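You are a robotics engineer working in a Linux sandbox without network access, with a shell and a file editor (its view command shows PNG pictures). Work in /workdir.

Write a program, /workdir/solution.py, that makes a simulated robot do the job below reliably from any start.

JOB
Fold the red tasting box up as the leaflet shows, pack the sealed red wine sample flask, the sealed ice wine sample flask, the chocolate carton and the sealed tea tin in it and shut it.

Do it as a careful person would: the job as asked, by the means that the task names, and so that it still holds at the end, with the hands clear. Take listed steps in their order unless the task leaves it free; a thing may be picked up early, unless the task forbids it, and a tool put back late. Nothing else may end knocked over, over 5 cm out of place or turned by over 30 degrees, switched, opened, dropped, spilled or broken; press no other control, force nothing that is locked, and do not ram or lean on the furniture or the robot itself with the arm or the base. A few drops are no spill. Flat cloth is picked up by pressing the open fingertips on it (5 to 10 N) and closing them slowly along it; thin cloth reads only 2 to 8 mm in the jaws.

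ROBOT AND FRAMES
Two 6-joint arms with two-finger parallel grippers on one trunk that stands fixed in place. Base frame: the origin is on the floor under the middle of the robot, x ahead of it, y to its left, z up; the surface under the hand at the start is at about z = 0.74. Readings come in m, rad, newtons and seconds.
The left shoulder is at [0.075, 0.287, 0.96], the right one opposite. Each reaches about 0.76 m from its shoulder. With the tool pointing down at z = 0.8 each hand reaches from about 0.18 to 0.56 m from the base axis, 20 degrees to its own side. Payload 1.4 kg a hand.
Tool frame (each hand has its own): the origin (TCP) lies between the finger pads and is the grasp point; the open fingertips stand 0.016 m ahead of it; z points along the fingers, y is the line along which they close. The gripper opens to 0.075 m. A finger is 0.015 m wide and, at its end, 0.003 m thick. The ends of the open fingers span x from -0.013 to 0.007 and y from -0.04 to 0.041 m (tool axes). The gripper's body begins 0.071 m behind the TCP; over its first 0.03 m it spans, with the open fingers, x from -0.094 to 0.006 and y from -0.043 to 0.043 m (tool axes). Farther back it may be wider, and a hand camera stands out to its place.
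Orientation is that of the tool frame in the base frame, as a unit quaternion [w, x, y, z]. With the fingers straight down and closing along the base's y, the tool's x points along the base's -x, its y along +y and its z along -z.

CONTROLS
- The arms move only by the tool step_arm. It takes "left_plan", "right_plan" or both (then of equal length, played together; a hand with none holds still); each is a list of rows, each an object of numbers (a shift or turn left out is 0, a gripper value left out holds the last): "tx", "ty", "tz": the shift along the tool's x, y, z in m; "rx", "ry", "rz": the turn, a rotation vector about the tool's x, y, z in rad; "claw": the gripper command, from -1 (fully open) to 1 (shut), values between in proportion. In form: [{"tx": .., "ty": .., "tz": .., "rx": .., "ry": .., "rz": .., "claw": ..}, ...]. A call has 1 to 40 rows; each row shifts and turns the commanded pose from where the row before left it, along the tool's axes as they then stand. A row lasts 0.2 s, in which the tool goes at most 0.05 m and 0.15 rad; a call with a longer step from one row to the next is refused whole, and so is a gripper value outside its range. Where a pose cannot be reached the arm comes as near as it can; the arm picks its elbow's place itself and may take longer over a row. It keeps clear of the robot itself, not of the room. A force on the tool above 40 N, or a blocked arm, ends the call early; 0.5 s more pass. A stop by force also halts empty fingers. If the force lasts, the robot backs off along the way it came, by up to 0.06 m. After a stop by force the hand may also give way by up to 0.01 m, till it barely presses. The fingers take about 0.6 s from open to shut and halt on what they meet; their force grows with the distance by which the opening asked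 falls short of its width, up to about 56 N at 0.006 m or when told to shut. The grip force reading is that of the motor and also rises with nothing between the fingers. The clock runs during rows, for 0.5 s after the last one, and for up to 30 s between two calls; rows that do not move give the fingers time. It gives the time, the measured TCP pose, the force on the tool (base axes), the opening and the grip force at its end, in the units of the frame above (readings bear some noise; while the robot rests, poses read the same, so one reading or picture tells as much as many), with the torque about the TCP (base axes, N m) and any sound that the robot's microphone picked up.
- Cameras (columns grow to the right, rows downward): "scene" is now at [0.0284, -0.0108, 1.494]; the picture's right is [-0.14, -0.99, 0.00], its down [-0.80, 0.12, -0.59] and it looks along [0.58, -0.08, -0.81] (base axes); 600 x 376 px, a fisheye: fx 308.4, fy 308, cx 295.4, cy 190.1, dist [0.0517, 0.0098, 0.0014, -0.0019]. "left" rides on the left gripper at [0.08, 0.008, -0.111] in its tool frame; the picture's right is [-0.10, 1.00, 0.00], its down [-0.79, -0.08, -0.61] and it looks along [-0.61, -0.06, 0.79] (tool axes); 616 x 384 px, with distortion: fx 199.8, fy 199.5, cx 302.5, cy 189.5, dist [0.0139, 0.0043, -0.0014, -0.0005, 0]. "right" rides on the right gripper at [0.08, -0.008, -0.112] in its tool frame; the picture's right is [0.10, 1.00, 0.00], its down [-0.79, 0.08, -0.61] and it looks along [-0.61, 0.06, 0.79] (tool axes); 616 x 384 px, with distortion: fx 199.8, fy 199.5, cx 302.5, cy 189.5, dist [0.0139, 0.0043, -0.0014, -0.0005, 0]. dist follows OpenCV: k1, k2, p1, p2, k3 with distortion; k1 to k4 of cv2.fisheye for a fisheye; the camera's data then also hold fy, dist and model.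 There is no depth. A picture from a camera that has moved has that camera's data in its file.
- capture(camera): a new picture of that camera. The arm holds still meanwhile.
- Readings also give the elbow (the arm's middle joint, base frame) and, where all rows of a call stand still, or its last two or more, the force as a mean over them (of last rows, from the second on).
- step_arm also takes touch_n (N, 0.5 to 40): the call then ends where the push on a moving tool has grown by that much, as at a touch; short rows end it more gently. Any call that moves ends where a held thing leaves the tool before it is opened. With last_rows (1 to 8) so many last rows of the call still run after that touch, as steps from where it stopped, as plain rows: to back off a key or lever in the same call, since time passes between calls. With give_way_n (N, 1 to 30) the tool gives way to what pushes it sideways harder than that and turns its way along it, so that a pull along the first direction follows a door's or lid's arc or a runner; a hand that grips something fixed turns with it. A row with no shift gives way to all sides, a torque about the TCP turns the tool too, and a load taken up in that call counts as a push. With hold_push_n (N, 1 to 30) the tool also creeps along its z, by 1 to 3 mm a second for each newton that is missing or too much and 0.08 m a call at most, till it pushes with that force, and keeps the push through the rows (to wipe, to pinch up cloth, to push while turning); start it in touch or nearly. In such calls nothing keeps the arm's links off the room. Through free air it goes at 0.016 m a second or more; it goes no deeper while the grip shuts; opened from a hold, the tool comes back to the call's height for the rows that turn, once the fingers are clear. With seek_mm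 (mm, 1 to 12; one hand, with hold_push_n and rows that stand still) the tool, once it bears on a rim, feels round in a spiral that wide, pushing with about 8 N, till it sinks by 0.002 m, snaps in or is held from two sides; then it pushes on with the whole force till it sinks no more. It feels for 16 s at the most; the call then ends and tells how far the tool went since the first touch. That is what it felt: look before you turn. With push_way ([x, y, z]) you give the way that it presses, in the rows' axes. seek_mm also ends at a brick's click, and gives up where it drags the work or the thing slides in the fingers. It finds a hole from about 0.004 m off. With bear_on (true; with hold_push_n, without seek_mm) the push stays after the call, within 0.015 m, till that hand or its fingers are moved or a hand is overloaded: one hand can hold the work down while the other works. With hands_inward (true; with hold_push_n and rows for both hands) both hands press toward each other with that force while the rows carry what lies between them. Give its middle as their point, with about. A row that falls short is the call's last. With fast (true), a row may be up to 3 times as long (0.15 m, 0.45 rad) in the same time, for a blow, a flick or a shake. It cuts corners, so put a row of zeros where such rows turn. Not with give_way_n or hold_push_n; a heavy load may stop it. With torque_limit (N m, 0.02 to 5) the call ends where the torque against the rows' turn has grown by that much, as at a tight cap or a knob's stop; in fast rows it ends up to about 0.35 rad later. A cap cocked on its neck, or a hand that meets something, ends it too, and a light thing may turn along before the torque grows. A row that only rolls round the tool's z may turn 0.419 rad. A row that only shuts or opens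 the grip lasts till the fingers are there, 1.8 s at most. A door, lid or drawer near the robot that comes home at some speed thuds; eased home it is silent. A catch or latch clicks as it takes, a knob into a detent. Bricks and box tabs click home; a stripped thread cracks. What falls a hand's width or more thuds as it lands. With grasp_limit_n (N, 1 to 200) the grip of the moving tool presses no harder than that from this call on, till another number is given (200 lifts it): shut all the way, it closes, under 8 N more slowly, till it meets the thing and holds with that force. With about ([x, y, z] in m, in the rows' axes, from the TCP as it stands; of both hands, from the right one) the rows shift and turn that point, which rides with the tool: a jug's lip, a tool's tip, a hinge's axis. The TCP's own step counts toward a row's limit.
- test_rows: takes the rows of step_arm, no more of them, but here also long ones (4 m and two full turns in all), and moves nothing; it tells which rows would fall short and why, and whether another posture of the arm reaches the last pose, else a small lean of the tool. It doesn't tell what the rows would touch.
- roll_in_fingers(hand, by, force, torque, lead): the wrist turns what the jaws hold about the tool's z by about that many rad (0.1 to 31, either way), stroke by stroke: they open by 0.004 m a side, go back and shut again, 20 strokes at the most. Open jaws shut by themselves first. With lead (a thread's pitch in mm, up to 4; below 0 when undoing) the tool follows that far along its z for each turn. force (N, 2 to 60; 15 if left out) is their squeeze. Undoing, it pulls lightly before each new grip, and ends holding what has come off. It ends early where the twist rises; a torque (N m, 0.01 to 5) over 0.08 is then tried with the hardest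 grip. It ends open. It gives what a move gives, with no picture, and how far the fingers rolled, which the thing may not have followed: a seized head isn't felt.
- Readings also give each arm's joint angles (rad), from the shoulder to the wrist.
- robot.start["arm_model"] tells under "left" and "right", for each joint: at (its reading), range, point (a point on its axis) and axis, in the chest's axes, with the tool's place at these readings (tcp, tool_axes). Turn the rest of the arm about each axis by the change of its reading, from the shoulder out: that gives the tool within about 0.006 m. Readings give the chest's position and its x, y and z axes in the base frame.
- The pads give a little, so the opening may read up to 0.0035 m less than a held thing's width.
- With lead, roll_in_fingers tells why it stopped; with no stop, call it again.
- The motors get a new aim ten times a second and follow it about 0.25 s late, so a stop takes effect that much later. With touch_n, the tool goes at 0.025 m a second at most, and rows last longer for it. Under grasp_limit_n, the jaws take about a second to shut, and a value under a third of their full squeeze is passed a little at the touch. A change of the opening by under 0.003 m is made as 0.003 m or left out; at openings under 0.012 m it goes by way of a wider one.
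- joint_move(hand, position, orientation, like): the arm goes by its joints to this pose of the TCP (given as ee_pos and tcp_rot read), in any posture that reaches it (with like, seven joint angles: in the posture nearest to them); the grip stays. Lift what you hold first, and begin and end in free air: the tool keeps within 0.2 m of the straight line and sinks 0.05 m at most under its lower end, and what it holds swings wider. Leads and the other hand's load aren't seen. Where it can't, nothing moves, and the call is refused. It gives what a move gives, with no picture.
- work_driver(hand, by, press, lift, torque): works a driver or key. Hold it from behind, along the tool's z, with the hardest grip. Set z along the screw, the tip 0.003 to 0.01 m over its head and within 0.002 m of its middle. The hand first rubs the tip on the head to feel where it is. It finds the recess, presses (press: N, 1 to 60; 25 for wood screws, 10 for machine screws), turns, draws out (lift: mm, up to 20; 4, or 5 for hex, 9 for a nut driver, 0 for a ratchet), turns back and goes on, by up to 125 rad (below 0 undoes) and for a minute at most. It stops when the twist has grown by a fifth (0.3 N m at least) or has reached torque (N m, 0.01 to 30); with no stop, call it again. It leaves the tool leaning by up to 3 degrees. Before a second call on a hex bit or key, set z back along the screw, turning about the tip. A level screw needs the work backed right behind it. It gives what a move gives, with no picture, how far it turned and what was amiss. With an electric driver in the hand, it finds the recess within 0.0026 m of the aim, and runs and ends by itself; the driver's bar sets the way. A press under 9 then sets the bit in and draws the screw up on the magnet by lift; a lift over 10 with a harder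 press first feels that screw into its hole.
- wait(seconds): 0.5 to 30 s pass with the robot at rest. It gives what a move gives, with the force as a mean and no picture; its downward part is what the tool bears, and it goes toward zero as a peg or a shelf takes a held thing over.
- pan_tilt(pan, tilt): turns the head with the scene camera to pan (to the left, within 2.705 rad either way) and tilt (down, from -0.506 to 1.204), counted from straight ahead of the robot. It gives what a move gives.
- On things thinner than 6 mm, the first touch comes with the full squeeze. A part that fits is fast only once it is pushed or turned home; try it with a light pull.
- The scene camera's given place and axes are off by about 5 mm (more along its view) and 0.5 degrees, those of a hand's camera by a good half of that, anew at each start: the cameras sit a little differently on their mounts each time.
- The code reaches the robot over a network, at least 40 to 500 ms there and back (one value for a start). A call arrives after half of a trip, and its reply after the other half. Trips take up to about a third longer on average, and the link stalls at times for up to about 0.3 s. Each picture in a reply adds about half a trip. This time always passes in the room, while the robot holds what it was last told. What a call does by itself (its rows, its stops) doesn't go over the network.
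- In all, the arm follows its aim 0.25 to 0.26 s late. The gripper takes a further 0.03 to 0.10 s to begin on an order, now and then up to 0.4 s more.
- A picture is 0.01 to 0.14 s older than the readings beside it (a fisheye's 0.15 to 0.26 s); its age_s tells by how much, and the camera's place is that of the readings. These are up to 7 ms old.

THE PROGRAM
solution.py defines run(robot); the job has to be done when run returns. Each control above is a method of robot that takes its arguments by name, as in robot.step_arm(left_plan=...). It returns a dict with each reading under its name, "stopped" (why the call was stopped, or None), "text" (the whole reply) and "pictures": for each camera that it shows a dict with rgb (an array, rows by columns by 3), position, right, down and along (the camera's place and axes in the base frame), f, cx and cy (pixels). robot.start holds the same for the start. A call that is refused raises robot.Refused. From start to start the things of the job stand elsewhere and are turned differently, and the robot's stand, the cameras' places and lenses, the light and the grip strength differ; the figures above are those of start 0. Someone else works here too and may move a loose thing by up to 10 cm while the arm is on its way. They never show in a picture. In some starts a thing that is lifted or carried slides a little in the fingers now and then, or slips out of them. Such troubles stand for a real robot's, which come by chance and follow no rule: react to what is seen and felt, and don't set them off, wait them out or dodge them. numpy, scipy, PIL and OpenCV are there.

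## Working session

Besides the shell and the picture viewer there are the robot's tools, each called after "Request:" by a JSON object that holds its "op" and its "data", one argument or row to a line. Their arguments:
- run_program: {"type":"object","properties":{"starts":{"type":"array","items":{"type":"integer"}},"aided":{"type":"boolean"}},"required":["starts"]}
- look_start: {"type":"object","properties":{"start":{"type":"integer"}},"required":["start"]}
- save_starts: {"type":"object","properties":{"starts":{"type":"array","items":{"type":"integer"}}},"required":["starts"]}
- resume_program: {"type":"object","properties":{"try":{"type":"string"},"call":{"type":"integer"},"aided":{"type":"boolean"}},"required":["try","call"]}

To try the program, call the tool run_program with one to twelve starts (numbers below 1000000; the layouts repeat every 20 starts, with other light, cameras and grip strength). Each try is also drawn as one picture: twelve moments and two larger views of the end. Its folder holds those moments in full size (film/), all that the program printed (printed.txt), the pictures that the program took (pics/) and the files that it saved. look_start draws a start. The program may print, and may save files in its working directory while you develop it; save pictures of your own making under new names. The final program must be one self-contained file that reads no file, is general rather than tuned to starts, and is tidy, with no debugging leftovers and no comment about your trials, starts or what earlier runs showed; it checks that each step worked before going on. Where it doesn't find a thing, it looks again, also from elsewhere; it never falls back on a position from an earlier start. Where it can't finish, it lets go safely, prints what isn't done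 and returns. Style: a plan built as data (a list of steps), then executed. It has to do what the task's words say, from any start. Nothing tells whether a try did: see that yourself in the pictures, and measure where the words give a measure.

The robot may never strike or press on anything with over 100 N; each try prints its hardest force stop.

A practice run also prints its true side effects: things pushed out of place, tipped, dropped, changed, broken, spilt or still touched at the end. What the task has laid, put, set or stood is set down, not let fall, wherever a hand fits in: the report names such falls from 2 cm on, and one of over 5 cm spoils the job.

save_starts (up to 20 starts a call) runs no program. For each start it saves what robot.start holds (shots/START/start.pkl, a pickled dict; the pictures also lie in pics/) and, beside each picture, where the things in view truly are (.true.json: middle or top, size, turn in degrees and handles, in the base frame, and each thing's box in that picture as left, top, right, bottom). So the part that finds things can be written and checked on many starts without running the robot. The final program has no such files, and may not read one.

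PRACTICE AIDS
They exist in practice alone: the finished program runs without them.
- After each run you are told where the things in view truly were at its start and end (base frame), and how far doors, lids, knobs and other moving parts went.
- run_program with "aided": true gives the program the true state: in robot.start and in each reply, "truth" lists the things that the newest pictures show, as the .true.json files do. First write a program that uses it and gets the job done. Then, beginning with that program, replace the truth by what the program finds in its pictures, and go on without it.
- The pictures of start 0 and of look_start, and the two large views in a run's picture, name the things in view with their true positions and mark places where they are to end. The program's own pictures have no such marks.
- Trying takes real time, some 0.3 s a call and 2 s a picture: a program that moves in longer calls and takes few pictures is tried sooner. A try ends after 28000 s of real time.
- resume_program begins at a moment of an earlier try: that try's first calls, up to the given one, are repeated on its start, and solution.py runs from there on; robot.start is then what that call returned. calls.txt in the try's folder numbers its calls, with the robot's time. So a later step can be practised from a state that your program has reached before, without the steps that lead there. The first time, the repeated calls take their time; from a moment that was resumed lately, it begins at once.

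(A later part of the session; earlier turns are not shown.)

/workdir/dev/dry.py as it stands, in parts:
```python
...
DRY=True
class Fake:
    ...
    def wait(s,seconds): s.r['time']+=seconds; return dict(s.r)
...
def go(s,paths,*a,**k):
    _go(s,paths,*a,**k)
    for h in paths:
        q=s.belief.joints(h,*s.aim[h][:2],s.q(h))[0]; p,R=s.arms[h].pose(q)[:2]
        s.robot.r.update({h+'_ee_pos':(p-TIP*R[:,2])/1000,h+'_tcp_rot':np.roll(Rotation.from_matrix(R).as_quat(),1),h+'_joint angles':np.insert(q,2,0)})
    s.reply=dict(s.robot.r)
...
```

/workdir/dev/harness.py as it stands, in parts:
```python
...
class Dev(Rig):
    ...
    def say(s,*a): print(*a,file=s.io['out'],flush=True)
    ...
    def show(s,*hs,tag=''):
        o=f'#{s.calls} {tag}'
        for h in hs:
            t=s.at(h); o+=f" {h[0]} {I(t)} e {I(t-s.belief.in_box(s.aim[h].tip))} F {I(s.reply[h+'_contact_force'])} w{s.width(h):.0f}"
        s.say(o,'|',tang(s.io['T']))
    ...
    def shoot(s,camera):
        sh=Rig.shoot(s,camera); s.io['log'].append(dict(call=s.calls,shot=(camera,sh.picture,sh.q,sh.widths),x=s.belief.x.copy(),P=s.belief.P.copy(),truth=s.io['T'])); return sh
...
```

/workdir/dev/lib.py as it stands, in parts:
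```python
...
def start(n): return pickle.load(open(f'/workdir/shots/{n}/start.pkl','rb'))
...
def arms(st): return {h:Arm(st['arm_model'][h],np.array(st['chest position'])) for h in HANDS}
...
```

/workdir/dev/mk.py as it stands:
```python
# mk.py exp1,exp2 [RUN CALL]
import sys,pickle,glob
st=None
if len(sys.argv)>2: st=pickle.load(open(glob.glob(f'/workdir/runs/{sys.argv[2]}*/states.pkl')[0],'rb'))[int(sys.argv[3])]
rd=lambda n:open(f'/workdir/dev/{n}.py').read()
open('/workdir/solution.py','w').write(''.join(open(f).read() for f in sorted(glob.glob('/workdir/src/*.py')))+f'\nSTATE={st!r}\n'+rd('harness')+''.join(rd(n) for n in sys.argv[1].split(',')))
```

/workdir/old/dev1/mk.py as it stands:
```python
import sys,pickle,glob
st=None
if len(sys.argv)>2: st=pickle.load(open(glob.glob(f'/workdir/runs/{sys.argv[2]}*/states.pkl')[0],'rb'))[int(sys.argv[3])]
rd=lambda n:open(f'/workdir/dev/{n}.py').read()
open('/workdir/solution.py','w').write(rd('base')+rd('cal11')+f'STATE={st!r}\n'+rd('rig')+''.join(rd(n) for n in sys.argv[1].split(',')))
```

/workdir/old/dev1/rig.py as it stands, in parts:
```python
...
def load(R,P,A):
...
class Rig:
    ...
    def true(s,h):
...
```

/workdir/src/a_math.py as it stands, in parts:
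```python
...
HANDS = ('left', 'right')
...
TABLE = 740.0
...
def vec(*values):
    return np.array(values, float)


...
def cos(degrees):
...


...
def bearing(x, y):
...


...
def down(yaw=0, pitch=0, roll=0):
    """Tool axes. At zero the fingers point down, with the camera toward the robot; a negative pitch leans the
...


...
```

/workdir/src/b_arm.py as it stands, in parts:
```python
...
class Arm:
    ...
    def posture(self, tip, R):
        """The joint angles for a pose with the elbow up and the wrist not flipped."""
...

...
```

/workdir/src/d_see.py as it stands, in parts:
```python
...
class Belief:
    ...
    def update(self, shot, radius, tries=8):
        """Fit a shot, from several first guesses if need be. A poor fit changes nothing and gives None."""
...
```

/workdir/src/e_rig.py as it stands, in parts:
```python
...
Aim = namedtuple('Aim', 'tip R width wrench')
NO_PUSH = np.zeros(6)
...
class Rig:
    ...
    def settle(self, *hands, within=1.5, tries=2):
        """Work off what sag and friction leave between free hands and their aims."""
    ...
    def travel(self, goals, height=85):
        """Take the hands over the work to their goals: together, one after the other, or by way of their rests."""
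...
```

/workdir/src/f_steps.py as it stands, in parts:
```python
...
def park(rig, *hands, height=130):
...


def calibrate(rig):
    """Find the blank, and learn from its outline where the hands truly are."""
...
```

View /workdir/view/a.jpg

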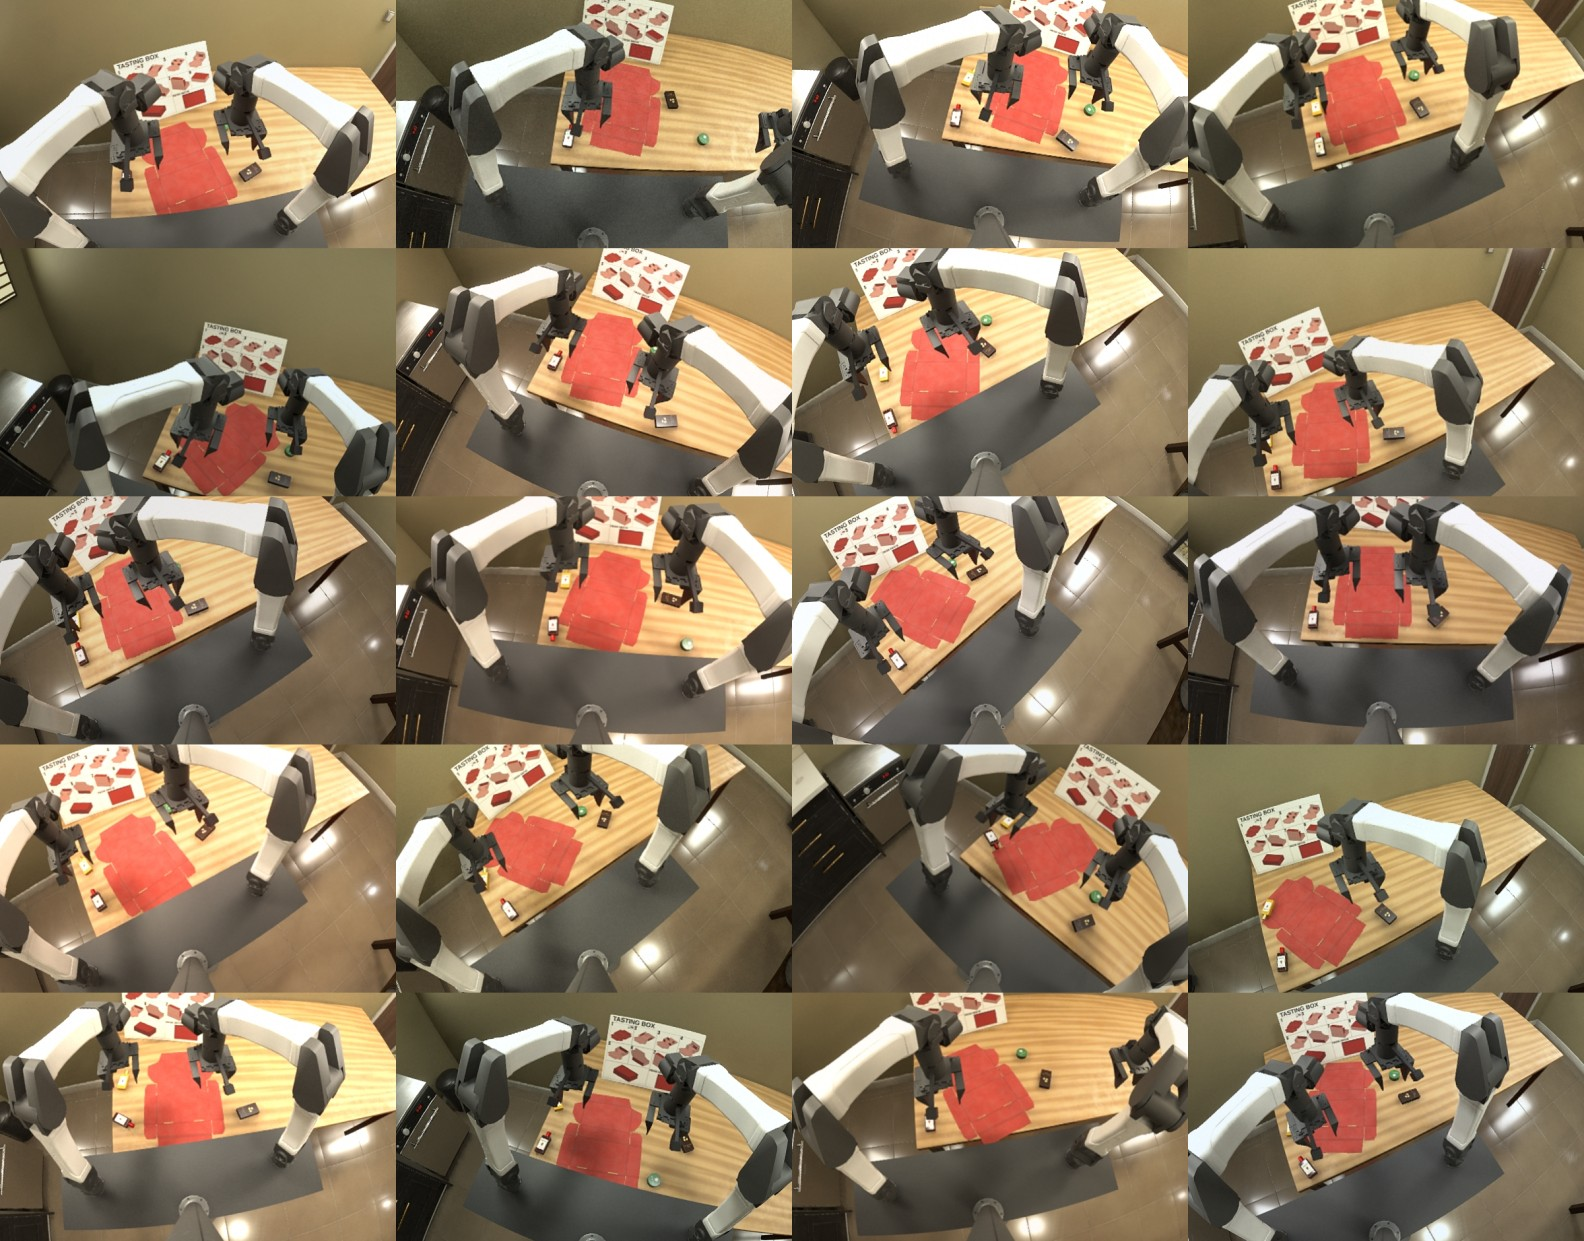

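```bash
cd /workdir
cat > dev/e6.py <<'EOF'
NAMES={'R':'sealed red wine sample flask','I':'sealed ice wine sample flask','C':'chocolate carton','T':'sealed tea tin'}
def main(g):
    T={t['name']:t for t in g.robot.start.get('truth',[])}
    if DRY:
        import json,glob
        for f in glob.glob(f'/workdir/shots/{n}/pics/*.true.json'): T.update({t['name']:t for t in json.load(open(f))['things']})
    calibrate(g)
    for l in g.io['log']: T.update({t['name']:t for t in l['truth'] or []})
    for pair in ('RC','IT'):
        G={}
        for h,k in zip(HANDS,pair):
            t=T[NAMES[k]]; c=vec(*(1000*np.array(t['centre'][:2])),TABLE+6)
            yaws=[t['yaw']+90,t['yaw']-90] if k!='T' else [bearing(*(c-g.arms[h].points[0])[:2])]
            yaws.sort(key=lambda y:-cos(y))
            ch=[Aim(c,down(y,p),70,NO_PUSH) for p in (0,-10,-20,-30,-40) for y in yaws]
            G[h]=next(a for a in ch if g.posture(h,a)[2]>0 and g.posture(h,a._replace(tip=c-85*a.R[:,2]))[2]>0)
            g.say(k,G[h].tip,G[h].R[:,2])
        up={h:a._replace(tip=a.tip-85*a.R[:,2]) for h,a in G.items()}
        g.travel(up); g.settle(*HANDS,tries=1)
        for h in HANDS: g.shoot(h)
        g.wait(0.5); g.show(*HANDS,tag='free')
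        g.go({h:[a] for h,a in G.items()},step=20); g.settle(*HANDS,tries=1)
        for h in HANDS: g.shoot(h)
        g.go({h:[a._replace(width=0)]*2 for h,a in G.items()},grasp_limit_n=10)
        g.say([g.reply[h+'_finger_force'] for h in HANDS])
        g.go({h:[a._replace(width=0)] for h,a in up.items()},step=20)
        for h in HANDS: g.shoot(h)
        g.go({h:[a._replace(width=0)] for h,a in G.items()},step=20)
        g.go({h:[a,a,a,up[h]] for h,a in G.items()},step=20)
    park(g); g.shoot('scene')
EOF
python3 dev/mk.py e6; python3 dev/dry.py 0 1 4 5 13 14 15 17 | cut -c1-150
```

```text
0 #1 !! [('arm_model', {'left': {'at': [0.71122, 0.18535, 0.0, 1.46538, 1.49086, 1.56347, 0.70808], 'range': [[-2.58309, 3.01942], [-1.53589, 2.05949]
#2 !! [('arm_model', {'left': {'at': [0.71122, 0.18535, 0.0, 1.46538, 1.49086, 1.56347, 0.70808], 'range': [[-2.58309, 3.01942], [-1.53589, 2.05949], 
#3 !! [('arm_model', {'left': {'at': [0.71122, 0.18535, 0.0, 1.46538, 1.49086, 1.56347, 0.70808], 'range': [[-2.58309, 3.01942], [-1.53589, 2.05949], 
#5 !! [('arm_model', {'left': {'at': [0.71122, 0.18535, 0.0, 1.46538, 1.49086, 1.56347, 0.70808], 'range': [[-2.58309, 3.01942], [-1.53589, 2.05949], 
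#8 !! [('arm_model', {'left': {'at': [0.71122, 0.18535, 0.0, 1.46538, 1.49086, 1.56347, 0.70808], 'range': [[-2.58309, 3.01942], [-1.53589, 2.05949], 
#11 !! [('arm_model', {'left': {'at': [0.71122, 0.18535, 0.0, 1.46538, 1.49086, 1.56347, 0.70808], 'range': [[-2.58309, 3.01942], [-1.53589, 2.05949],
#14 !! [('arm_model', {'left': {'at': [0.71122, 0.18535, 0.0, 1.46538, 1.49086, 1.56347, 0.70808], 'range': [[-2.58309, 3.01942], [-1.53589, 2.05949],
#17 !! [('arm_model', {'left': {'at': [0.71122, 0.18535, 0.0, 1.46538, 1.49086, 1.56347, 0.70808], 'range': [[-2.58309, 3.01942], [-1.53589, 2.05949],
#20 !! [('arm_model', {'left': {'at': [0.71122, 0.18535, 0.0, 1.46538, 1.49086, 1.56347, 0.70808], 'range': [[-2.58309, 3.01942], [-1.53589, 2.05949],
#23 !! [('arm_model', {'left': {'at': [0.71122, 0.18535, 0.0, 1.46538, 1.49086, 1.56347, 0.70808], 'range': [[-2.58309, 3.01942], [-1.53589, 2.05949],
#26 !! [('arm_model', {'left': {'at': [0.71122, 0.18535, 0.0, 1.46538, 1.49086, 1.56347, 0.70808], 'range': [[-2.58309, 3.01942], [-1.53589, 2.05949],
#29 !! [('arm_model', {'left': {'at': [0.71122, 0.18535, 0.0, 1.46538, 1.49086, 1.56347, 0.70808], 'range': [[-2.58309, 3.01942], [-1.53589, 2.05949],
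R [347. 212. 746.] [ 0.  0. -1.]
C [ 300. -279.  746.] [ 0.  0. -1.]
#32 !! [('arm_model', {'left': {'at': [0.71122, 0.18535, 0.0, 1.46538, 1.49086, 1.56347, 0.70808], 'range': [[-2.58309, 3.01942], [-1.53589, 2.05949],
#35 !! [('arm_model', {'left': {'at': [0.71122, 0.18535, 0.0, 1.46538, 1.49086, 1.56347, 0.70808], 'range': [[-2.58309, 3.01942], [-1.53589, 2.05949],
#36 !! [('arm_model', {'left': {'at': [0.71122, 0.18535, 0.0, 1.46538, 1.49086, 1.56347, 0.70808], 'range': [[-2.58309, 3.01942], [-1.53589, 2.05949],
#39 !! [('arm_model', {'left': {'at': [0.71122, 0.18535, 0.0, 1.46538, 1.49086, 1.56347, 0.70808], 'range': [[-2.58309, 3.01942], [-1.53589, 2.05949],
[0.1, 0.1]
#40 !! [('arm_model', {'left': {'at': [0.71122, 0.18535, 0.0, 1.46538, 1.49086, 1.56347, 0.70808], 'range': [[-2.58309, 3.01942], [-1.53589, 2.05949],
#43 !! [('arm_model', {'left': {'at': [0.71122, 0.18535, 0.0, 1.46538, 1.49086, 1.56347, 0.70808], 'range': [[-2.58309, 3.01942], [-1.53589, 2.05949],
#44 !! [('arm_model', {'left': {'at': [0.71122, 0.18535, 0.0, 1.46538, 1.49086, 1.56347, 0.70808], 'range': [[-2.58309, 3.01942], [-1.53589, 2.05949],
I [459. 225. 746.] [ 0.  0. -1.]
T [ 535. -220.  746.] [ 0.17  0.03 -0.98]
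#45 !! [('arm_model', {'left': {'at': [0.71122, 0.18535, 0.0, 1.46538, 1.49086, 1.56347, 0.70808], 'range': [[-2.58309, 3.01942], [-1.53589, 2.05949],
#48 !! [('arm_model', {'left': {'at': [0.71122, 0.18535, 0.0, 1.46538, 1.49086, 1.56347, 0.70808], 'range': [[-2.58309, 3.01942], [-1.53589, 2.05949],
#49 !! [('arm_model', {'left': {'at': [0.71122, 0.18535, 0.0, 1.46538, 1.49086, 1.56347, 0.70808], 'range': [[-2.58309, 3.01942], [-1.53589, 2.05949],
#52 !! [('arm_model', {'left': {'at': [0.71122, 0.18535, 0.0, 1.46538, 1.49086, 1.56347, 0.70808], 'range': [[-2.58309, 3.01942], [-1.53589, 2.05949],
[0.1, 0.1]
#53 !! [('arm_model', {'left': {'at': [0.71122, 0.18535, 0.0, 1.46538, 1.49086, 1.56347, 0.70808], 'range': [[-2.58309, 3.01942], [-1.53589, 2.05949],
#56 !! [('arm_model', {'left': {'at': [0.71122, 0.18535, 0.0, 1.46538, 1.49086, 1.56347, 0.70808], 'range': [[-2.58309, 3.01942], [-1.53589, 2.05949],
#57 !! [('arm_model', {'left': {'at': [0.71122, 0.18535, 0.0, 1.46538, 1.49086, 1.56347, 0.70808], 'range': [[-2.58309, 3.01942], [-1.53589, 2.05949],
#58 !! [('arm_model', {'left': {'at': [0.71122, 0.18535, 0.0, 1.46538, 1.49086, 1.56347, 0.70808], 'range': [[-2.58309, 3.01942], [-1.53589, 2.05949],
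 sim s 57
1 #1 !! [('arm_model', {'left': {'at': [0.80861, 0.3742, 0.0, 1.37689, 1.38457, 1.57411, 0.80617], 'range': [[-2.58309, 3.01942], [-1.53589, 2.05949],
#2 !! [('arm_model', {'left': {'at': [0.80861, 0.3742, 0.0, 1.37689, 1.38457, 1.57411, 0.80617], 'range': [[-2.58309, 3.01942], [-1.53589, 2.05949], [
#3 !! [('arm_model', {'left': {'at': [0.80861, 0.3742, 0.0, 1.37689, 1.38457, 1.57411, 0.80617], 'range': [[-2.58309, 3.01942], [-1.53589, 2.05949], [
#5 !! [('arm_model', {'left': {'at': [0.80861, 0.3742, 0.0, 1.37689, 1.38457, 1.57411, 0.80617], 'range': [[-2.58309, 3.01942], [-1.53589, 2.05949], [
#8 !! [('arm_model', {'left': {'at': [0.80861, 0.3742, 0.0, 1.37689, 1.38457, 1.57411, 0.80617], 'range': [[-2.58309, 3.01942], [-1.53589, 2.05949], [
#11 !! [('arm_model', {'left': {'at': [0.80861, 0.3742, 0.0, 1.37689, 1.38457, 1.57411, 0.80617], 'range': [[-2.58309, 3.01942], [-1.53589, 2.05949], 
#14 !! [('arm_model', {'left': {'at': [0.80861, 0.3742, 0.0, 1.37689, 1.38457, 1.57411, 0.80617], 'range': [[-2.58309, 3.01942], [-1.53589, 2.05949], 
#17 !! [('arm_model', {'left': {'at': [0.80861, 0.3742, 0.0, 1.37689, 1.38457, 1.57411, 0.80617], 'range': [[-2.58309, 3.01942], [-1.53589, 2.05949], 
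#20 !! [('arm_model', {'left': {'at': [0.80861, 0.3742, 0.0, 1.37689, 1.38457, 1.57411, 0.80617], 'range': [[-2.58309, 3.01942], [-1.53589, 2.05949], 
#23 !! [('arm_model', {'left': {'at': [0.80861, 0.3742, 0.0, 1.37689, 1.38457, 1.57411, 0.80617], 'range': [[-2.58309, 3.01942], [-1.53589, 2.05949], 
the right hand cannot reach [   7. -109.   70.]
#26 !! [('arm_model', {'left': {'at': [0.80861, 0.3742, 0.0, 1.37689, 1.38457, 1.57411, 0.80617], 'range': [[-2.58309, 3.01942], [-1.53589, 2.05949], 
R [329. 117. 746.] [ 0.  0. -1.]
C [ 534. -315.  746.] [ 0.  0. -1.]
#29 !! [('arm_model', {'left': {'at': [0.80861, 0.3742, 0.0, 1.37689, 1.38457, 1.57411, 0.80617], 'range': [[-2.58309, 3.01942], [-1.53589, 2.05949], 
#32 !! [('arm_model', {'left': {'at': [0.80861, 0.3742, 0.0, 1.37689, 1.38457, 1.57411, 0.80617], 'range': [[-2.58309, 3.01942], [-1.53589, 2.05949], 
#33 !! [('arm_model', {'left': {'at': [0.80861, 0.3742, 0.0, 1.37689, 1.38457, 1.57411, 0.80617], 'range': [[-2.58309, 3.01942], [-1.53589, 2.05949], 
#36 !! [('arm_model', {'left': {'at': [0.80861, 0.3742, 0.0, 1.37689, 1.38457, 1.57411, 0.80617], 'range': [[-2.58309, 3.01942], [-1.53589, 2.05949], 
[0.0, 0.1]
#37 !! [('arm_model', {'left': {'at': [0.80861, 0.3742, 0.0, 1.37689, 1.38457, 1.57411, 0.80617], 'range': [[-2.58309, 3.01942], [-1.53589, 2.05949], 
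#40 !! [('arm_model', {'left': {'at': [0.80861, 0.3742, 0.0, 1.37689, 1.38457, 1.57411, 0.80617], 'range': [[-2.58309, 3.01942], [-1.53589, 2.05949], 
#41 !! [('arm_model', {'left': {'at': [0.80861, 0.3742, 0.0, 1.37689, 1.38457, 1.57411, 0.80617], 'range': [[-2.58309, 3.01942], [-1.53589, 2.05949], 
I [548. 110. 746.] [ 0.15  0.08 -0.98]
T [ 347. -439.  746.] [ 0.  0. -1.]
#42 !! [('arm_model', {'left': {'at': [0.80861, 0.3742, 0.0, 1.37689, 1.38457, 1.57411, 0.80617], 'range': [[-2.58309, 3.01942], [-1.53589, 2.05949], 
#45 !! [('arm_model', {'left': {'at': [0.80861, 0.3742, 0.0, 1.37689, 1.38457, 1.57411, 0.80617], 'range': [[-2.58309, 3.01942], [-1.53589, 2.05949], 
#46 !! [('arm_model', {'left': {'at': [0.80861, 0.3742, 0.0, 1.37689, 1.38457, 1.57411, 0.80617], 'range': [[-2.58309, 3.01942], [-1.53589, 2.05949], 
#49 !! [('arm_model', {'left': {'at': [0.80861, 0.3742, 0.0, 1.37689, 1.38457, 1.57411, 0.80617], 'range': [[-2.58309, 3.01942], [-1.53589, 2.05949], 
[0.0, 0.1]
#50 !! [('arm_model', {'left': {'at': [0.80861, 0.3742, 0.0, 1.37689, 1.38457, 1.57411, 0.80617], 'range': [[-2.58309, 3.01942], [-1.53589, 2.05949], 
#53 !! [('arm_model', {'left': {'at': [0.80861, 0.3742, 0.0, 1.37689, 1.38457, 1.57411, 0.80617], 'range': [[-2.58309, 3.01942], [-1.53589, 2.05949], 
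#54 !! [('arm_model', {'left': {'at': [0.80861, 0.3742, 0.0, 1.37689, 1.38457, 1.57411, 0.80617], 'range': [[-2.58309, 3.01942], [-1.53589, 2.05949], 
#55 !! [('arm_model', {'left': {'at': [0.80861, 0.3742, 0.0, 1.37689, 1.38457, 1.57411, 0.80617], 'range': [[-2.58309, 3.01942], [-1.53589, 2.05949], 
 sim s 52
4 #1 !! [('arm_model', {'left': {'at': [0.7271, 0.21572, 0.0, 1.48056, 1.44164, 1.57446, 0.72518], 'range': [[-2.58309, 3.01942], [-1.53589, 2.05949],
#2 !! [('arm_model', {'left': {'at': [0.7271, 0.21572, 0.0, 1.48056, 1.44164, 1.57446, 0.72518], 'range': [[-2.58309, 3.01942], [-1.53589, 2.05949], [
#3 !! [('arm_model', {'left': {'at': [0.7271, 0.21572, 0.0, 1.48056, 1.44164, 1.57446, 0.72518], 'range': [[-2.58309, 3.01942], [-1.53589, 2.05949], [
#5 !! [('arm_model', {'left': {'at': [0.7271, 0.21572, 0.0, 1.48056, 1.44164, 1.57446, 0.72518], 'range': [[-2.58309, 3.01942], [-1.53589, 2.05949], [
#8 !! [('arm_model', {'left': {'at': [0.7271, 0.21572, 0.0, 1.48056, 1.44164, 1.57446, 0.72518], 'range': [[-2.58309, 3.01942], [-1.53589, 2.05949], [
#11 !! [('arm_model', {'left': {'at': [0.7271, 0.21572, 0.0, 1.48056, 1.44164, 1.57446, 0.72518], 'range': [[-2.58309, 3.01942], [-1.53589, 2.05949], 
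#14 !! [('arm_model', {'left': {'at': [0.7271, 0.21572, 0.0, 1.48056, 1.44164, 1.57446, 0.72518], 'range': [[-2.58309, 3.01942], [-1.53589, 2.05949], 
#17 !! [('arm_model', {'left': {'at': [0.7271, 0.21572, 0.0, 1.48056, 1.44164, 1.57446, 0.72518], 'range': [[-2.58309, 3.01942], [-1.53589, 2.05949], 
#20 !! [('arm_model', {'left': {'at': [0.7271, 0.21572, 0.0, 1.48056, 1.44164, 1.57446, 0.72518], 'range': [[-2.58309, 3.01942], [-1.53589, 2.05949], 
#23 !! [('arm_model', {'left': {'at': [0.7271, 0.21572, 0.0, 1.48056, 1.44164, 1.57446, 0.72518], 'range': [[-2.58309, 3.01942], [-1.53589, 2.05949], 
#26 !! [('arm_model', {'left': {'at': [0.7271, 0.21572, 0.0, 1.48056, 1.44164, 1.57446, 0.72518], 'range': [[-2.58309, 3.01942], [-1.53589, 2.05949], 
#29 !! [('arm_model', {'left': {'at': [0.7271, 0.21572, 0.0, 1.48056, 1.44164, 1.57446, 0.72518], 'range': [[-2.58309, 3.01942], [-1.53589, 2.05949], 
R [300. 221. 746.] [ 0.  0. -1.]
C [ 332. -235.  746.] [ 0.  0. -1.]
#32 !! [('arm_model', {'left': {'at': [0.7271, 0.21572, 0.0, 1.48056, 1.44164, 1.57446, 0.72518], 'range': [[-2.58309, 3.01942], [-1.53589, 2.05949], 
#35 !! [('arm_model', {'left': {'at': [0.7271, 0.21572, 0.0, 1.48056, 1.44164, 1.57446, 0.72518], 'range': [[-2.58309, 3.01942], [-1.53589, 2.05949], 
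#36 !! [('arm_model', {'left': {'at': [0.7271, 0.21572, 0.0, 1.48056, 1.44164, 1.57446, 0.72518], 'range': [[-2.58309, 3.01942], [-1.53589, 2.05949], 
#39 !! [('arm_model', {'left': {'at': [0.7271, 0.21572, 0.0, 1.48056, 1.44164, 1.57446, 0.72518], 'range': [[-2.58309, 3.01942], [-1.53589, 2.05949], 
[0.1, 0.1]
#40 !! [('arm_model', {'left': {'at': [0.7271, 0.21572, 0.0, 1.48056, 1.44164, 1.57446, 0.72518], 'range': [[-2.58309, 3.01942], [-1.53589, 2.05949], 
#43 !! [('arm_model', {'left': {'at': [0.7271, 0.21572, 0.0, 1.48056, 1.44164, 1.57446, 0.72518], 'range': [[-2.58309, 3.01942], [-1.53589, 2.05949], 
#44 !! [('arm_model', {'left': {'at': [0.7271, 0.21572, 0.0, 1.48056, 1.44164, 1.57446, 0.72518], 'range': [[-2.58309, 3.01942], [-1.53589, 2.05949], 
I [526. 220. 746.] [ 0.  0. -1.]
T [ 466. -278.  746.] [ 0.  0. -1.]
#45 !! [('arm_model', {'left': {'at': [0.7271, 0.21572, 0.0, 1.48056, 1.44164, 1.57446, 0.72518], 'range': [[-2.58309, 3.01942], [-1.53589, 2.05949], 
#48 !! [('arm_model', {'left': {'at': [0.7271, 0.21572, 0.0, 1.48056, 1.44164, 1.57446, 0.72518], 'range': [[-2.58309, 3.01942], [-1.53589, 2.05949], 
#49 !! [('arm_model', {'left': {'at': [0.7271, 0.21572, 0.0, 1.48056, 1.44164, 1.57446, 0.72518], 'range': [[-2.58309, 3.01942], [-1.53589, 2.05949], 
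#52 !! [('arm_model', {'left': {'at': [0.7271, 0.21572, 0.0, 1.48056, 1.44164, 1.57446, 0.72518], 'range': [[-2.58309, 3.01942], [-1.53589, 2.05949], 
[0.1, 0.1]
#53 !! [('arm_model', {'left': {'at': [0.7271, 0.21572, 0.0, 1.48056, 1.44164, 1.57446, 0.72518], 'range': [[-2.58309, 3.01942], [-1.53589, 2.05949], 
#56 !! [('arm_model', {'left': {'at': [0.7271, 0.21572, 0.0, 1.48056, 1.44164, 1.57446, 0.72518], 'range': [[-2.58309, 3.01942], [-1.53589, 2.05949], 
#57 !! [('arm_model', {'left': {'at': [0.7271, 0.21572, 0.0, 1.48056, 1.44164, 1.57446, 0.72518], 'range': [[-2.58309, 3.01942], [-1.53589, 2.05949], 
#58 !! [('arm_model', {'left': {'at': [0.7271, 0.21572, 0.0, 1.48056, 1.44164, 1.57446, 0.72518], 'range': [[-2.58309, 3.01942], [-1.53589, 2.05949], 
 sim s 55
5 #1 !! [('arm_model', {'left': {'at': [0.19181, 0.10699, 0.0, 1.82387, 1.19398, 1.56696, 0.18588], 'range': [[-2.58309, 3.01942], [-1.53589, 2.05949]
#2 !! [('arm_model', {'left': {'at': [0.19181, 0.10699, 0.0, 1.82387, 1.19398, 1.56696, 0.18588], 'range': [[-2.58309, 3.01942], [-1.53589, 2.05949], 
#3 !! [('arm_model', {'left': {'at': [0.19181, 0.10699, 0.0, 1.82387, 1.19398, 1.56696, 0.18588], 'range': [[-2.58309, 3.01942], [-1.53589, 2.05949], 
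#5 !! [('arm_model', {'left': {'at': [0.19181, 0.10699, 0.0, 1.82387, 1.19398, 1.56696, 0.18588], 'range': [[-2.58309, 3.01942], [-1.53589, 2.05949], 
#8 !! [('arm_model', {'left': {'at': [0.19181, 0.10699, 0.0, 1.82387, 1.19398, 1.56696, 0.18588], 'range': [[-2.58309, 3.01942], [-1.53589, 2.05949], 
#11 !! [('arm_model', {'left': {'at': [0.19181, 0.10699, 0.0, 1.82387, 1.19398, 1.56696, 0.18588], 'range': [[-2.58309, 3.01942], [-1.53589, 2.05949],
#14 !! [('arm_model', {'left': {'at': [0.19181, 0.10699, 0.0, 1.82387, 1.19398, 1.56696, 0.18588], 'range': [[-2.58309, 3.01942], [-1.53589, 2.05949],
#17 !! [('arm_model', {'left': {'at': [0.19181, 0.10699, 0.0, 1.82387, 1.19398, 1.56696, 0.18588], 'range': [[-2.58309, 3.01942], [-1.53589, 2.05949],
#20 !! [('arm_model', {'left': {'at': [0.19181, 0.10699, 0.0, 1.82387, 1.19398, 1.56696, 0.18588], 'range': [[-2.58309, 3.01942], [-1.53589, 2.05949],
#23 !! [('arm_model', {'left': {'at': [0.19181, 0.10699, 0.0, 1.82387, 1.19398, 1.56696, 0.18588], 'range': [[-2.58309, 3.01942], [-1.53589, 2.05949],
the left hand cannot reach [19. 86. 70.]
#26 !! [('arm_model', {'left': {'at': [0.19181, 0.10699, 0.0, 1.82387, 1.19398, 1.56696, 0.18588], 'range': [[-2.58309, 3.01942], [-1.53589, 2.05949],
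R [378. 318. 746.] [ 0.  0. -1.]
C [ 279. -176.  746.] [ 0.  0. -1.]
#29 !! [('arm_model', {'left': {'at': [0.19181, 0.10699, 0.0, 1.82387, 1.19398, 1.56696, 0.18588], 'range': [[-2.58309, 3.01942], [-1.53589, 2.05949],
#32 !! [('arm_model', {'left': {'at': [0.19181, 0.10699, 0.0, 1.82387, 1.19398, 1.56696, 0.18588], 'range': [[-2.58309, 3.01942], [-1.53589, 2.05949],
#33 !! [('arm_model', {'left': {'at': [0.19181, 0.10699, 0.0, 1.82387, 1.19398, 1.56696, 0.18588], 'range': [[-2.58309, 3.01942], [-1.53589, 2.05949],
#36 !! [('arm_model', {'left': {'at': [0.19181, 0.10699, 0.0, 1.82387, 1.19398, 1.56696, 0.18588], 'range': [[-2.58309, 3.01942], [-1.53589, 2.05949],
< truncated lines 121-130 >
[0.0, 0.0]
#50 !! [('arm_model', {'left': {'at': [0.19181, 0.10699, 0.0, 1.82387, 1.19398, 1.56696, 0.18588], 'range': [[-2.58309, 3.01942], [-1.53589, 2.05949],
#53 !! [('arm_model', {'left': {'at': [0.19181, 0.10699, 0.0, 1.82387, 1.19398, 1.56696, 0.18588], 'range': [[-2.58309, 3.01942], [-1.53589, 2.05949],
#54 !! [('arm_model', {'left': {'at': [0.19181, 0.10699, 0.0, 1.82387, 1.19398, 1.56696, 0.18588], 'range': [[-2.58309, 3.01942], [-1.53589, 2.05949],
#55 !! [('arm_model', {'left': {'at': [0.19181, 0.10699, 0.0, 1.82387, 1.19398, 1.56696, 0.18588], 'range': [[-2.58309, 3.01942], [-1.53589, 2.05949],
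 sim s 56
13 #1 !! [('arm_model', {'left': {'at': [0.61087, 0.40474, 0.0, 1.45386, 1.28142, 1.57376, 0.61139], 'range': [[-2.58309, 3.01942], [-1.53589, 2.05949
#2 !! [('arm_model', {'left': {'at': [0.61087, 0.40474, 0.0, 1.45386, 1.28142, 1.57376, 0.61139], 'range': [[-2.58309, 3.01942], [-1.53589, 2.05949], 
#3 !! [('arm_model', {'left': {'at': [0.61087, 0.40474, 0.0, 1.45386, 1.28142, 1.57376, 0.61139], 'range': [[-2.58309, 3.01942], [-1.53589, 2.05949], 
#5 !! [('arm_model', {'left': {'at': [0.61087, 0.40474, 0.0, 1.45386, 1.28142, 1.57376, 0.61139], 'range': [[-2.58309, 3.01942], [-1.53589, 2.05949], 
#8 !! [('arm_model', {'left': {'at': [0.61087, 0.40474, 0.0, 1.45386, 1.28142, 1.57376, 0.61139], 'range': [[-2.58309, 3.01942], [-1.53589, 2.05949], 
#11 !! [('arm_model', {'left': {'at': [0.61087, 0.40474, 0.0, 1.45386, 1.28142, 1.57376, 0.61139], 'range': [[-2.58309, 3.01942], [-1.53589, 2.05949],
#14 !! [('arm_model', {'left': {'at': [0.61087, 0.40474, 0.0, 1.45386, 1.28142, 1.57376, 0.61139], 'range': [[-2.58309, 3.01942], [-1.53589, 2.05949],
#17 !! [('arm_model', {'left': {'at': [0.61087, 0.40474, 0.0, 1.45386, 1.28142, 1.57376, 0.61139], 'range': [[-2.58309, 3.01942], [-1.53589, 2.05949],
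#20 !! [('arm_model', {'left': {'at': [0.61087, 0.40474, 0.0, 1.45386, 1.28142, 1.57376, 0.61139], 'range': [[-2.58309, 3.01942], [-1.53589, 2.05949],
#23 !! [('arm_model', {'left': {'at': [0.61087, 0.40474, 0.0, 1.45386, 1.28142, 1.57376, 0.61139], 'range': [[-2.58309, 3.01942], [-1.53589, 2.05949],
the right hand cannot reach [ -77. -117.   70.]
#26 !! [('arm_model', {'left': {'at': [0.61087, 0.40474, 0.0, 1.45386, 1.28142, 1.57376, 0.61139], 'range': [[-2.58309, 3.01942], [-1.53589, 2.05949],
R [291. 151. 746.] [ 0.  0. -1.]
C [ 388. -386.  746.] [ 0.  0. -1.]
#29 !! [('arm_model', {'left': {'at': [0.61087, 0.40474, 0.0, 1.45386, 1.28142, 1.57376, 0.61139], 'range': [[-2.58309, 3.01942], [-1.53589, 2.05949],
#32 !! [('arm_model', {'left': {'at': [0.61087, 0.40474, 0.0, 1.45386, 1.28142, 1.57376, 0.61139], 'range': [[-2.58309, 3.01942], [-1.53589, 2.05949],
#33 !! [('arm_model', {'left': {'at': [0.61087, 0.40474, 0.0, 1.45386, 1.28142, 1.57376, 0.61139], 'range': [[-2.58309, 3.01942], [-1.53589, 2.05949],
#36 !! [('arm_model', {'left': {'at': [0.61087, 0.40474, 0.0, 1.45386, 1.28142, 1.57376, 0.61139], 'range': [[-2.58309, 3.01942], [-1.53589, 2.05949],
[0.1, 0.0]
#37 !! [('arm_model', {'left': {'at': [0.61087, 0.40474, 0.0, 1.45386, 1.28142, 1.57376, 0.61139], 'range': [[-2.58309, 3.01942], [-1.53589, 2.05949],
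#40 !! [('arm_model', {'left': {'at': [0.61087, 0.40474, 0.0, 1.45386, 1.28142, 1.57376, 0.61139], 'range': [[-2.58309, 3.01942], [-1.53589, 2.05949],
#41 !! [('arm_model', {'left': {'at': [0.61087, 0.40474, 0.0, 1.45386, 1.28142, 1.57376, 0.61139], 'range': [[-2.58309, 3.01942], [-1.53589, 2.05949],
I [463. 182. 746.] [ 0.  0. -1.]
T [ 483. -329.  746.] [ 0.  0. -1.]
#42 !! [('arm_model', {'left': {'at': [0.61087, 0.40474, 0.0, 1.45386, 1.28142, 1.57376, 0.61139], 'range': [[-2.58309, 3.01942], [-1.53589, 2.05949],
#45 !! [('arm_model', {'left': {'at': [0.61087, 0.40474, 0.0, 1.45386, 1.28142, 1.57376, 0.61139], 'range': [[-2.58309, 3.01942], [-1.53589, 2.05949],
#46 !! [('arm_model', {'left': {'at': [0.61087, 0.40474, 0.0, 1.45386, 1.28142, 1.57376, 0.61139], 'range': [[-2.58309, 3.01942], [-1.53589, 2.05949],
#49 !! [('arm_model', {'left': {'at': [0.61087, 0.40474, 0.0, 1.45386, 1.28142, 1.57376, 0.61139], 'range': [[-2.58309, 3.01942], [-1.53589, 2.05949],
[0.1, 0.0]
#50 !! [('arm_model', {'left': {'at': [0.61087, 0.40474, 0.0, 1.45386, 1.28142, 1.57376, 0.61139], 'range': [[-2.58309, 3.01942], [-1.53589, 2.05949],
#53 !! [('arm_model', {'left': {'at': [0.61087, 0.40474, 0.0, 1.45386, 1.28142, 1.57376, 0.61139], 'range': [[-2.58309, 3.01942], [-1.53589, 2.05949],
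#54 !! [('arm_model', {'left': {'at': [0.61087, 0.40474, 0.0, 1.45386, 1.28142, 1.57376, 0.61139], 'range': [[-2.58309, 3.01942], [-1.53589, 2.05949],
#55 !! [('arm_model', {'left': {'at': [0.61087, 0.40474, 0.0, 1.45386, 1.28142, 1.57376, 0.61139], 'range': [[-2.58309, 3.01942], [-1.53589, 2.05949],
 sim s 53
14 #1 !! [('arm_model', {'left': {'at': [0.17383, 0.0932, 0.0, 1.84132, 1.19415, 1.56347, 0.17471], 'range': [[-2.58309, 3.01942], [-1.53589, 2.05949]
#2 !! [('arm_model', {'left': {'at': [0.17383, 0.0932, 0.0, 1.84132, 1.19415, 1.56347, 0.17471], 'range': [[-2.58309, 3.01942], [-1.53589, 2.05949], [
#3 !! [('arm_model', {'left': {'at': [0.17383, 0.0932, 0.0, 1.84132, 1.19415, 1.56347, 0.17471], 'range': [[-2.58309, 3.01942], [-1.53589, 2.05949], [
#5 !! [('arm_model', {'left': {'at': [0.17383, 0.0932, 0.0, 1.84132, 1.19415, 1.56347, 0.17471], 'range': [[-2.58309, 3.01942], [-1.53589, 2.05949], [
#8 !! [('arm_model', {'left': {'at': [0.17383, 0.0932, 0.0, 1.84132, 1.19415, 1.56347, 0.17471], 'range': [[-2.58309, 3.01942], [-1.53589, 2.05949], [
#11 !! [('arm_model', {'left': {'at': [0.17383, 0.0932, 0.0, 1.84132, 1.19415, 1.56347, 0.17471], 'range': [[-2.58309, 3.01942], [-1.53589, 2.05949], 
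#14 !! [('arm_model', {'left': {'at': [0.17383, 0.0932, 0.0, 1.84132, 1.19415, 1.56347, 0.17471], 'range': [[-2.58309, 3.01942], [-1.53589, 2.05949], 
#17 !! [('arm_model', {'left': {'at': [0.17383, 0.0932, 0.0, 1.84132, 1.19415, 1.56347, 0.17471], 'range': [[-2.58309, 3.01942], [-1.53589, 2.05949], 
#20 !! [('arm_model', {'left': {'at': [0.17383, 0.0932, 0.0, 1.84132, 1.19415, 1.56347, 0.17471], 'range': [[-2.58309, 3.01942], [-1.53589, 2.05949], 
#23 !! [('arm_model', {'left': {'at': [0.17383, 0.0932, 0.0, 1.84132, 1.19415, 1.56347, 0.17471], 'range': [[-2.58309, 3.01942], [-1.53589, 2.05949], 
the left hand cannot reach [-21.  75.  70.]
#26 !! [('arm_model', {'left': {'at': [0.17383, 0.0932, 0.0, 1.84132, 1.19415, 1.56347, 0.17471], 'range': [[-2.58309, 3.01942], [-1.53589, 2.05949], 
R [359. 327. 746.] [ 0.  0. -1.]
C [ 321. -166.  746.] [ 0.  0. -1.]
#29 !! [('arm_model', {'left': {'at': [0.17383, 0.0932, 0.0, 1.84132, 1.19415, 1.56347, 0.17471], 'range': [[-2.58309, 3.01942], [-1.53589, 2.05949], 
#32 !! [('arm_model', {'left': {'at': [0.17383, 0.0932, 0.0, 1.84132, 1.19415, 1.56347, 0.17471], 'range': [[-2.58309, 3.01942], [-1.53589, 2.05949], 
#33 !! [('arm_model', {'left': {'at': [0.17383, 0.0932, 0.0, 1.84132, 1.19415, 1.56347, 0.17471], 'range': [[-2.58309, 3.01942], [-1.53589, 2.05949], 
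#36 !! [('arm_model', {'left': {'at': [0.17383, 0.0932, 0.0, 1.84132, 1.19415, 1.56347, 0.17471], 'range': [[-2.58309, 3.01942], [-1.53589, 2.05949], 
[0.1, 0.0]
#37 !! [('arm_model', {'left': {'at': [0.17383, 0.0932, 0.0, 1.84132, 1.19415, 1.56347, 0.17471], 'range': [[-2.58309, 3.01942], [-1.53589, 2.05949], 
#40 !! [('arm_model', {'left': {'at': [0.17383, 0.0932, 0.0, 1.84132, 1.19415, 1.56347, 0.17471], 'range': [[-2.58309, 3.01942], [-1.53589, 2.05949], 
#41 !! [('arm_model', {'left': {'at': [0.17383, 0.0932, 0.0, 1.84132, 1.19415, 1.56347, 0.17471], 'range': [[-2.58309, 3.01942], [-1.53589, 2.05949], 
I [491. 336. 746.] [ 0.  0. -1.]
T [ 443. -150.  746.] [ 0.  0. -1.]
#42 !! [('arm_model', {'left': {'at': [0.17383, 0.0932, 0.0, 1.84132, 1.19415, 1.56347, 0.17471], 'range': [[-2.58309, 3.01942], [-1.53589, 2.05949], 
#45 !! [('arm_model', {'left': {'at': [0.17383, 0.0932, 0.0, 1.84132, 1.19415, 1.56347, 0.17471], 'range': [[-2.58309, 3.01942], [-1.53589, 2.05949], 
#46 !! [('arm_model', {'left': {'at': [0.17383, 0.0932, 0.0, 1.84132, 1.19415, 1.56347, 0.17471], 'range': [[-2.58309, 3.01942], [-1.53589, 2.05949], 
#49 !! [('arm_model', {'left': {'at': [0.17383, 0.0932, 0.0, 1.84132, 1.19415, 1.56347, 0.17471], 'range': [[-2.58309, 3.01942], [-1.53589, 2.05949], 
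[0.1, 0.0]
#50 !! [('arm_model', {'left': {'at': [0.17383, 0.0932, 0.0, 1.84132, 1.19415, 1.56347, 0.17471], 'range': [[-2.58309, 3.01942], [-1.53589, 2.05949], 
#53 !! [('arm_model', {'left': {'at': [0.17383, 0.0932, 0.0, 1.84132, 1.19415, 1.56347, 0.17471], 'range': [[-2.58309, 3.01942], [-1.53589, 2.05949], 
#54 !! [('arm_model', {'left': {'at': [0.17383, 0.0932, 0.0, 1.84132, 1.19415, 1.56347, 0.17471], 'range': [[-2.58309, 3.01942], [-1.53589, 2.05949], 
#55 !! [('arm_model', {'left': {'at': [0.17383, 0.0932, 0.0, 1.84132, 1.19415, 1.56347, 0.17471], 'range': [[-2.58309, 3.01942], [-1.53589, 2.05949], 
 sim s 53
15 #1 !! [('arm_model', {'left': {'at': [-0.62692, 0.42499, 0.0, 1.42279, 1.28439, 1.58424, -0.62413], 'range': [[-2.58309, 3.01942], [-1.53589, 2.059
#2 !! [('arm_model', {'left': {'at': [-0.62692, 0.42499, 0.0, 1.42279, 1.28439, 1.58424, -0.62413], 'range': [[-2.58309, 3.01942], [-1.53589, 2.05949]
#3 !! [('arm_model', {'left': {'at': [-0.62692, 0.42499, 0.0, 1.42279, 1.28439, 1.58424, -0.62413], 'range': [[-2.58309, 3.01942], [-1.53589, 2.05949]
#5 !! [('arm_model', {'left': {'at': [-0.62692, 0.42499, 0.0, 1.42279, 1.28439, 1.58424, -0.62413], 'range': [[-2.58309, 3.01942], [-1.53589, 2.05949]
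#8 !! [('arm_model', {'left': {'at': [-0.62692, 0.42499, 0.0, 1.42279, 1.28439, 1.58424, -0.62413], 'range': [[-2.58309, 3.01942], [-1.53589, 2.05949]
#11 !! [('arm_model', {'left': {'at': [-0.62692, 0.42499, 0.0, 1.42279, 1.28439, 1.58424, -0.62413], 'range': [[-2.58309, 3.01942], [-1.53589, 2.05949
#14 !! [('arm_model', {'left': {'at': [-0.62692, 0.42499, 0.0, 1.42279, 1.28439, 1.58424, -0.62413], 'range': [[-2.58309, 3.01942], [-1.53589, 2.05949
#17 !! [('arm_model', {'left': {'at': [-0.62692, 0.42499, 0.0, 1.42279, 1.28439, 1.58424, -0.62413], 'range': [[-2.58309, 3.01942], [-1.53589, 2.05949
#20 !! [('arm_model', {'left': {'at': [-0.62692, 0.42499, 0.0, 1.42279, 1.28439, 1.58424, -0.62413], 'range': [[-2.58309, 3.01942], [-1.53589, 2.05949
#23 !! [('arm_model', {'left': {'at': [-0.62692, 0.42499, 0.0, 1.42279, 1.28439, 1.58424, -0.62413], 'range': [[-2.58309, 3.01942], [-1.53589, 2.05949
#26 !! [('arm_model', {'left': {'at': [-0.62692, 0.42499, 0.0, 1.42279, 1.28439, 1.58424, -0.62413], 'range': [[-2.58309, 3.01942], [-1.53589, 2.05949
#29 !! [('arm_model', {'left': {'at': [-0.62692, 0.42499, 0.0, 1.42279, 1.28439, 1.58424, -0.62413], 'range': [[-2.58309, 3.01942], [-1.53589, 2.05949
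R [332. 222. 746.] [ 0.  0. -1.]
C [ 321. -226.  746.] [ 0.  0. -1.]
#32 !! [('arm_model', {'left': {'at': [-0.62692, 0.42499, 0.0, 1.42279, 1.28439, 1.58424, -0.62413], 'range': [[-2.58309, 3.01942], [-1.53589, 2.05949
#35 !! [('arm_model', {'left': {'at': [-0.62692, 0.42499, 0.0, 1.42279, 1.28439, 1.58424, -0.62413], 'range': [[-2.58309, 3.01942], [-1.53589, 2.05949
#36 !! [('arm_model', {'left': {'at': [-0.62692, 0.42499, 0.0, 1.42279, 1.28439, 1.58424, -0.62413], 'range': [[-2.58309, 3.01942], [-1.53589, 2.05949
#39 !! [('arm_model', {'left': {'at': [-0.62692, 0.42499, 0.0, 1.42279, 1.28439, 1.58424, -0.62413], 'range': [[-2.58309, 3.01942], [-1.53589, 2.05949
[0.0, 0.1]
#40 !! [('arm_model', {'left': {'at': [-0.62692, 0.42499, 0.0, 1.42279, 1.28439, 1.58424, -0.62413], 'range': [[-2.58309, 3.01942], [-1.53589, 2.05949
#43 !! [('arm_model', {'left': {'at': [-0.62692, 0.42499, 0.0, 1.42279, 1.28439, 1.58424, -0.62413], 'range': [[-2.58309, 3.01942], [-1.53589, 2.05949
#44 !! [('arm_model', {'left': {'at': [-0.62692, 0.42499, 0.0, 1.42279, 1.28439, 1.58424, -0.62413], 'range': [[-2.58309, 3.01942], [-1.53589, 2.05949
I [575. 229. 746.] [ 0.14 -0.1  -0.98]
T [ 532. -276.  746.] [ 0.  0. -1.]
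#45 !! [('arm_model', {'left': {'at': [-0.62692, 0.42499, 0.0, 1.42279, 1.28439, 1.58424, -0.62413], 'range': [[-2.58309, 3.01942], [-1.53589, 2.05949
#48 !! [('arm_model', {'left': {'at': [-0.62692, 0.42499, 0.0, 1.42279, 1.28439, 1.58424, -0.62413], 'range': [[-2.58309, 3.01942], [-1.53589, 2.05949
#49 !! [('arm_model', {'left': {'at': [-0.62692, 0.42499, 0.0, 1.42279, 1.28439, 1.58424, -0.62413], 'range': [[-2.58309, 3.01942], [-1.53589, 2.05949
#52 !! [('arm_model', {'left': {'at': [-0.62692, 0.42499, 0.0, 1.42279, 1.28439, 1.58424, -0.62413], 'range': [[-2.58309, 3.01942], [-1.53589, 2.05949
[0.0, 0.1]
#53 !! [('arm_model', {'left': {'at': [-0.62692, 0.42499, 0.0, 1.42279, 1.28439, 1.58424, -0.62413], 'range': [[-2.58309, 3.01942], [-1.53589, 2.05949
#56 !! [('arm_model', {'left': {'at': [-0.62692, 0.42499, 0.0, 1.42279, 1.28439, 1.58424, -0.62413], 'range': [[-2.58309, 3.01942], [-1.53589, 2.05949
#57 !! [('arm_model', {'left': {'at': [-0.62692, 0.42499, 0.0, 1.42279, 1.28439, 1.58424, -0.62413], 'range': [[-2.58309, 3.01942], [-1.53589, 2.05949
#58 !! [('arm_model', {'left': {'at': [-0.62692, 0.42499, 0.0, 1.42279, 1.28439, 1.58424, -0.62413], 'range': [[-2.58309, 3.01942], [-1.53589, 2.05949
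 sim s 54
17 #1 !! [('arm_model', {'left': {'at': [0.33179, 0.31172, 0.0, 1.58214, 1.25, 1.56399, 0.33057], 'range': [[-2.58309, 3.01942], [-1.53589, 2.05949], 
#2 !! [('arm_model', {'left': {'at': [0.33179, 0.31172, 0.0, 1.58214, 1.25, 1.56399, 0.33057], 'range': [[-2.58309, 3.01942], [-1.53589, 2.05949], [0.
#3 !! [('arm_model', {'left': {'at': [0.33179, 0.31172, 0.0, 1.58214, 1.25, 1.56399, 0.33057], 'range': [[-2.58309, 3.01942], [-1.53589, 2.05949], [0.
#5 !! [('arm_model', {'left': {'at': [0.33179, 0.31172, 0.0, 1.58214, 1.25, 1.56399, 0.33057], 'range': [[-2.58309, 3.01942], [-1.53589, 2.05949], [0.
#8 !! [('arm_model', {'left': {'at': [0.33179, 0.31172, 0.0, 1.58214, 1.25, 1.56399, 0.33057], 'range': [[-2.58309, 3.01942], [-1.53589, 2.05949], [0.
#11 !! [('arm_model', {'left': {'at': [0.33179, 0.31172, 0.0, 1.58214, 1.25, 1.56399, 0.33057], 'range': [[-2.58309, 3.01942], [-1.53589, 2.05949], [0
#14 !! [('arm_model', {'left': {'at': [0.33179, 0.31172, 0.0, 1.58214, 1.25, 1.56399, 0.33057], 'range': [[-2.58309, 3.01942], [-1.53589, 2.05949], [0
#17 !! [('arm_model', {'left': {'at': [0.33179, 0.31172, 0.0, 1.58214, 1.25, 1.56399, 0.33057], 'range': [[-2.58309, 3.01942], [-1.53589, 2.05949], [0
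#20 !! [('arm_model', {'left': {'at': [0.33179, 0.31172, 0.0, 1.58214, 1.25, 1.56399, 0.33057], 'range': [[-2.58309, 3.01942], [-1.53589, 2.05949], [0
#23 !! [('arm_model', {'left': {'at': [0.33179, 0.31172, 0.0, 1.58214, 1.25, 1.56399, 0.33057], 'range': [[-2.58309, 3.01942], [-1.53589, 2.05949], [0
the left hand cannot reach [135. 126.  70.]
#26 !! [('arm_model', {'left': {'at': [0.33179, 0.31172, 0.0, 1.58214, 1.25, 1.56399, 0.33057], 'range': [[-2.58309, 3.01942], [-1.53589, 2.05949], [0
#28 File "solution.py", line 1126, in run / File "solution.py", line 1144, in main StopIteration
 sim s 24
```

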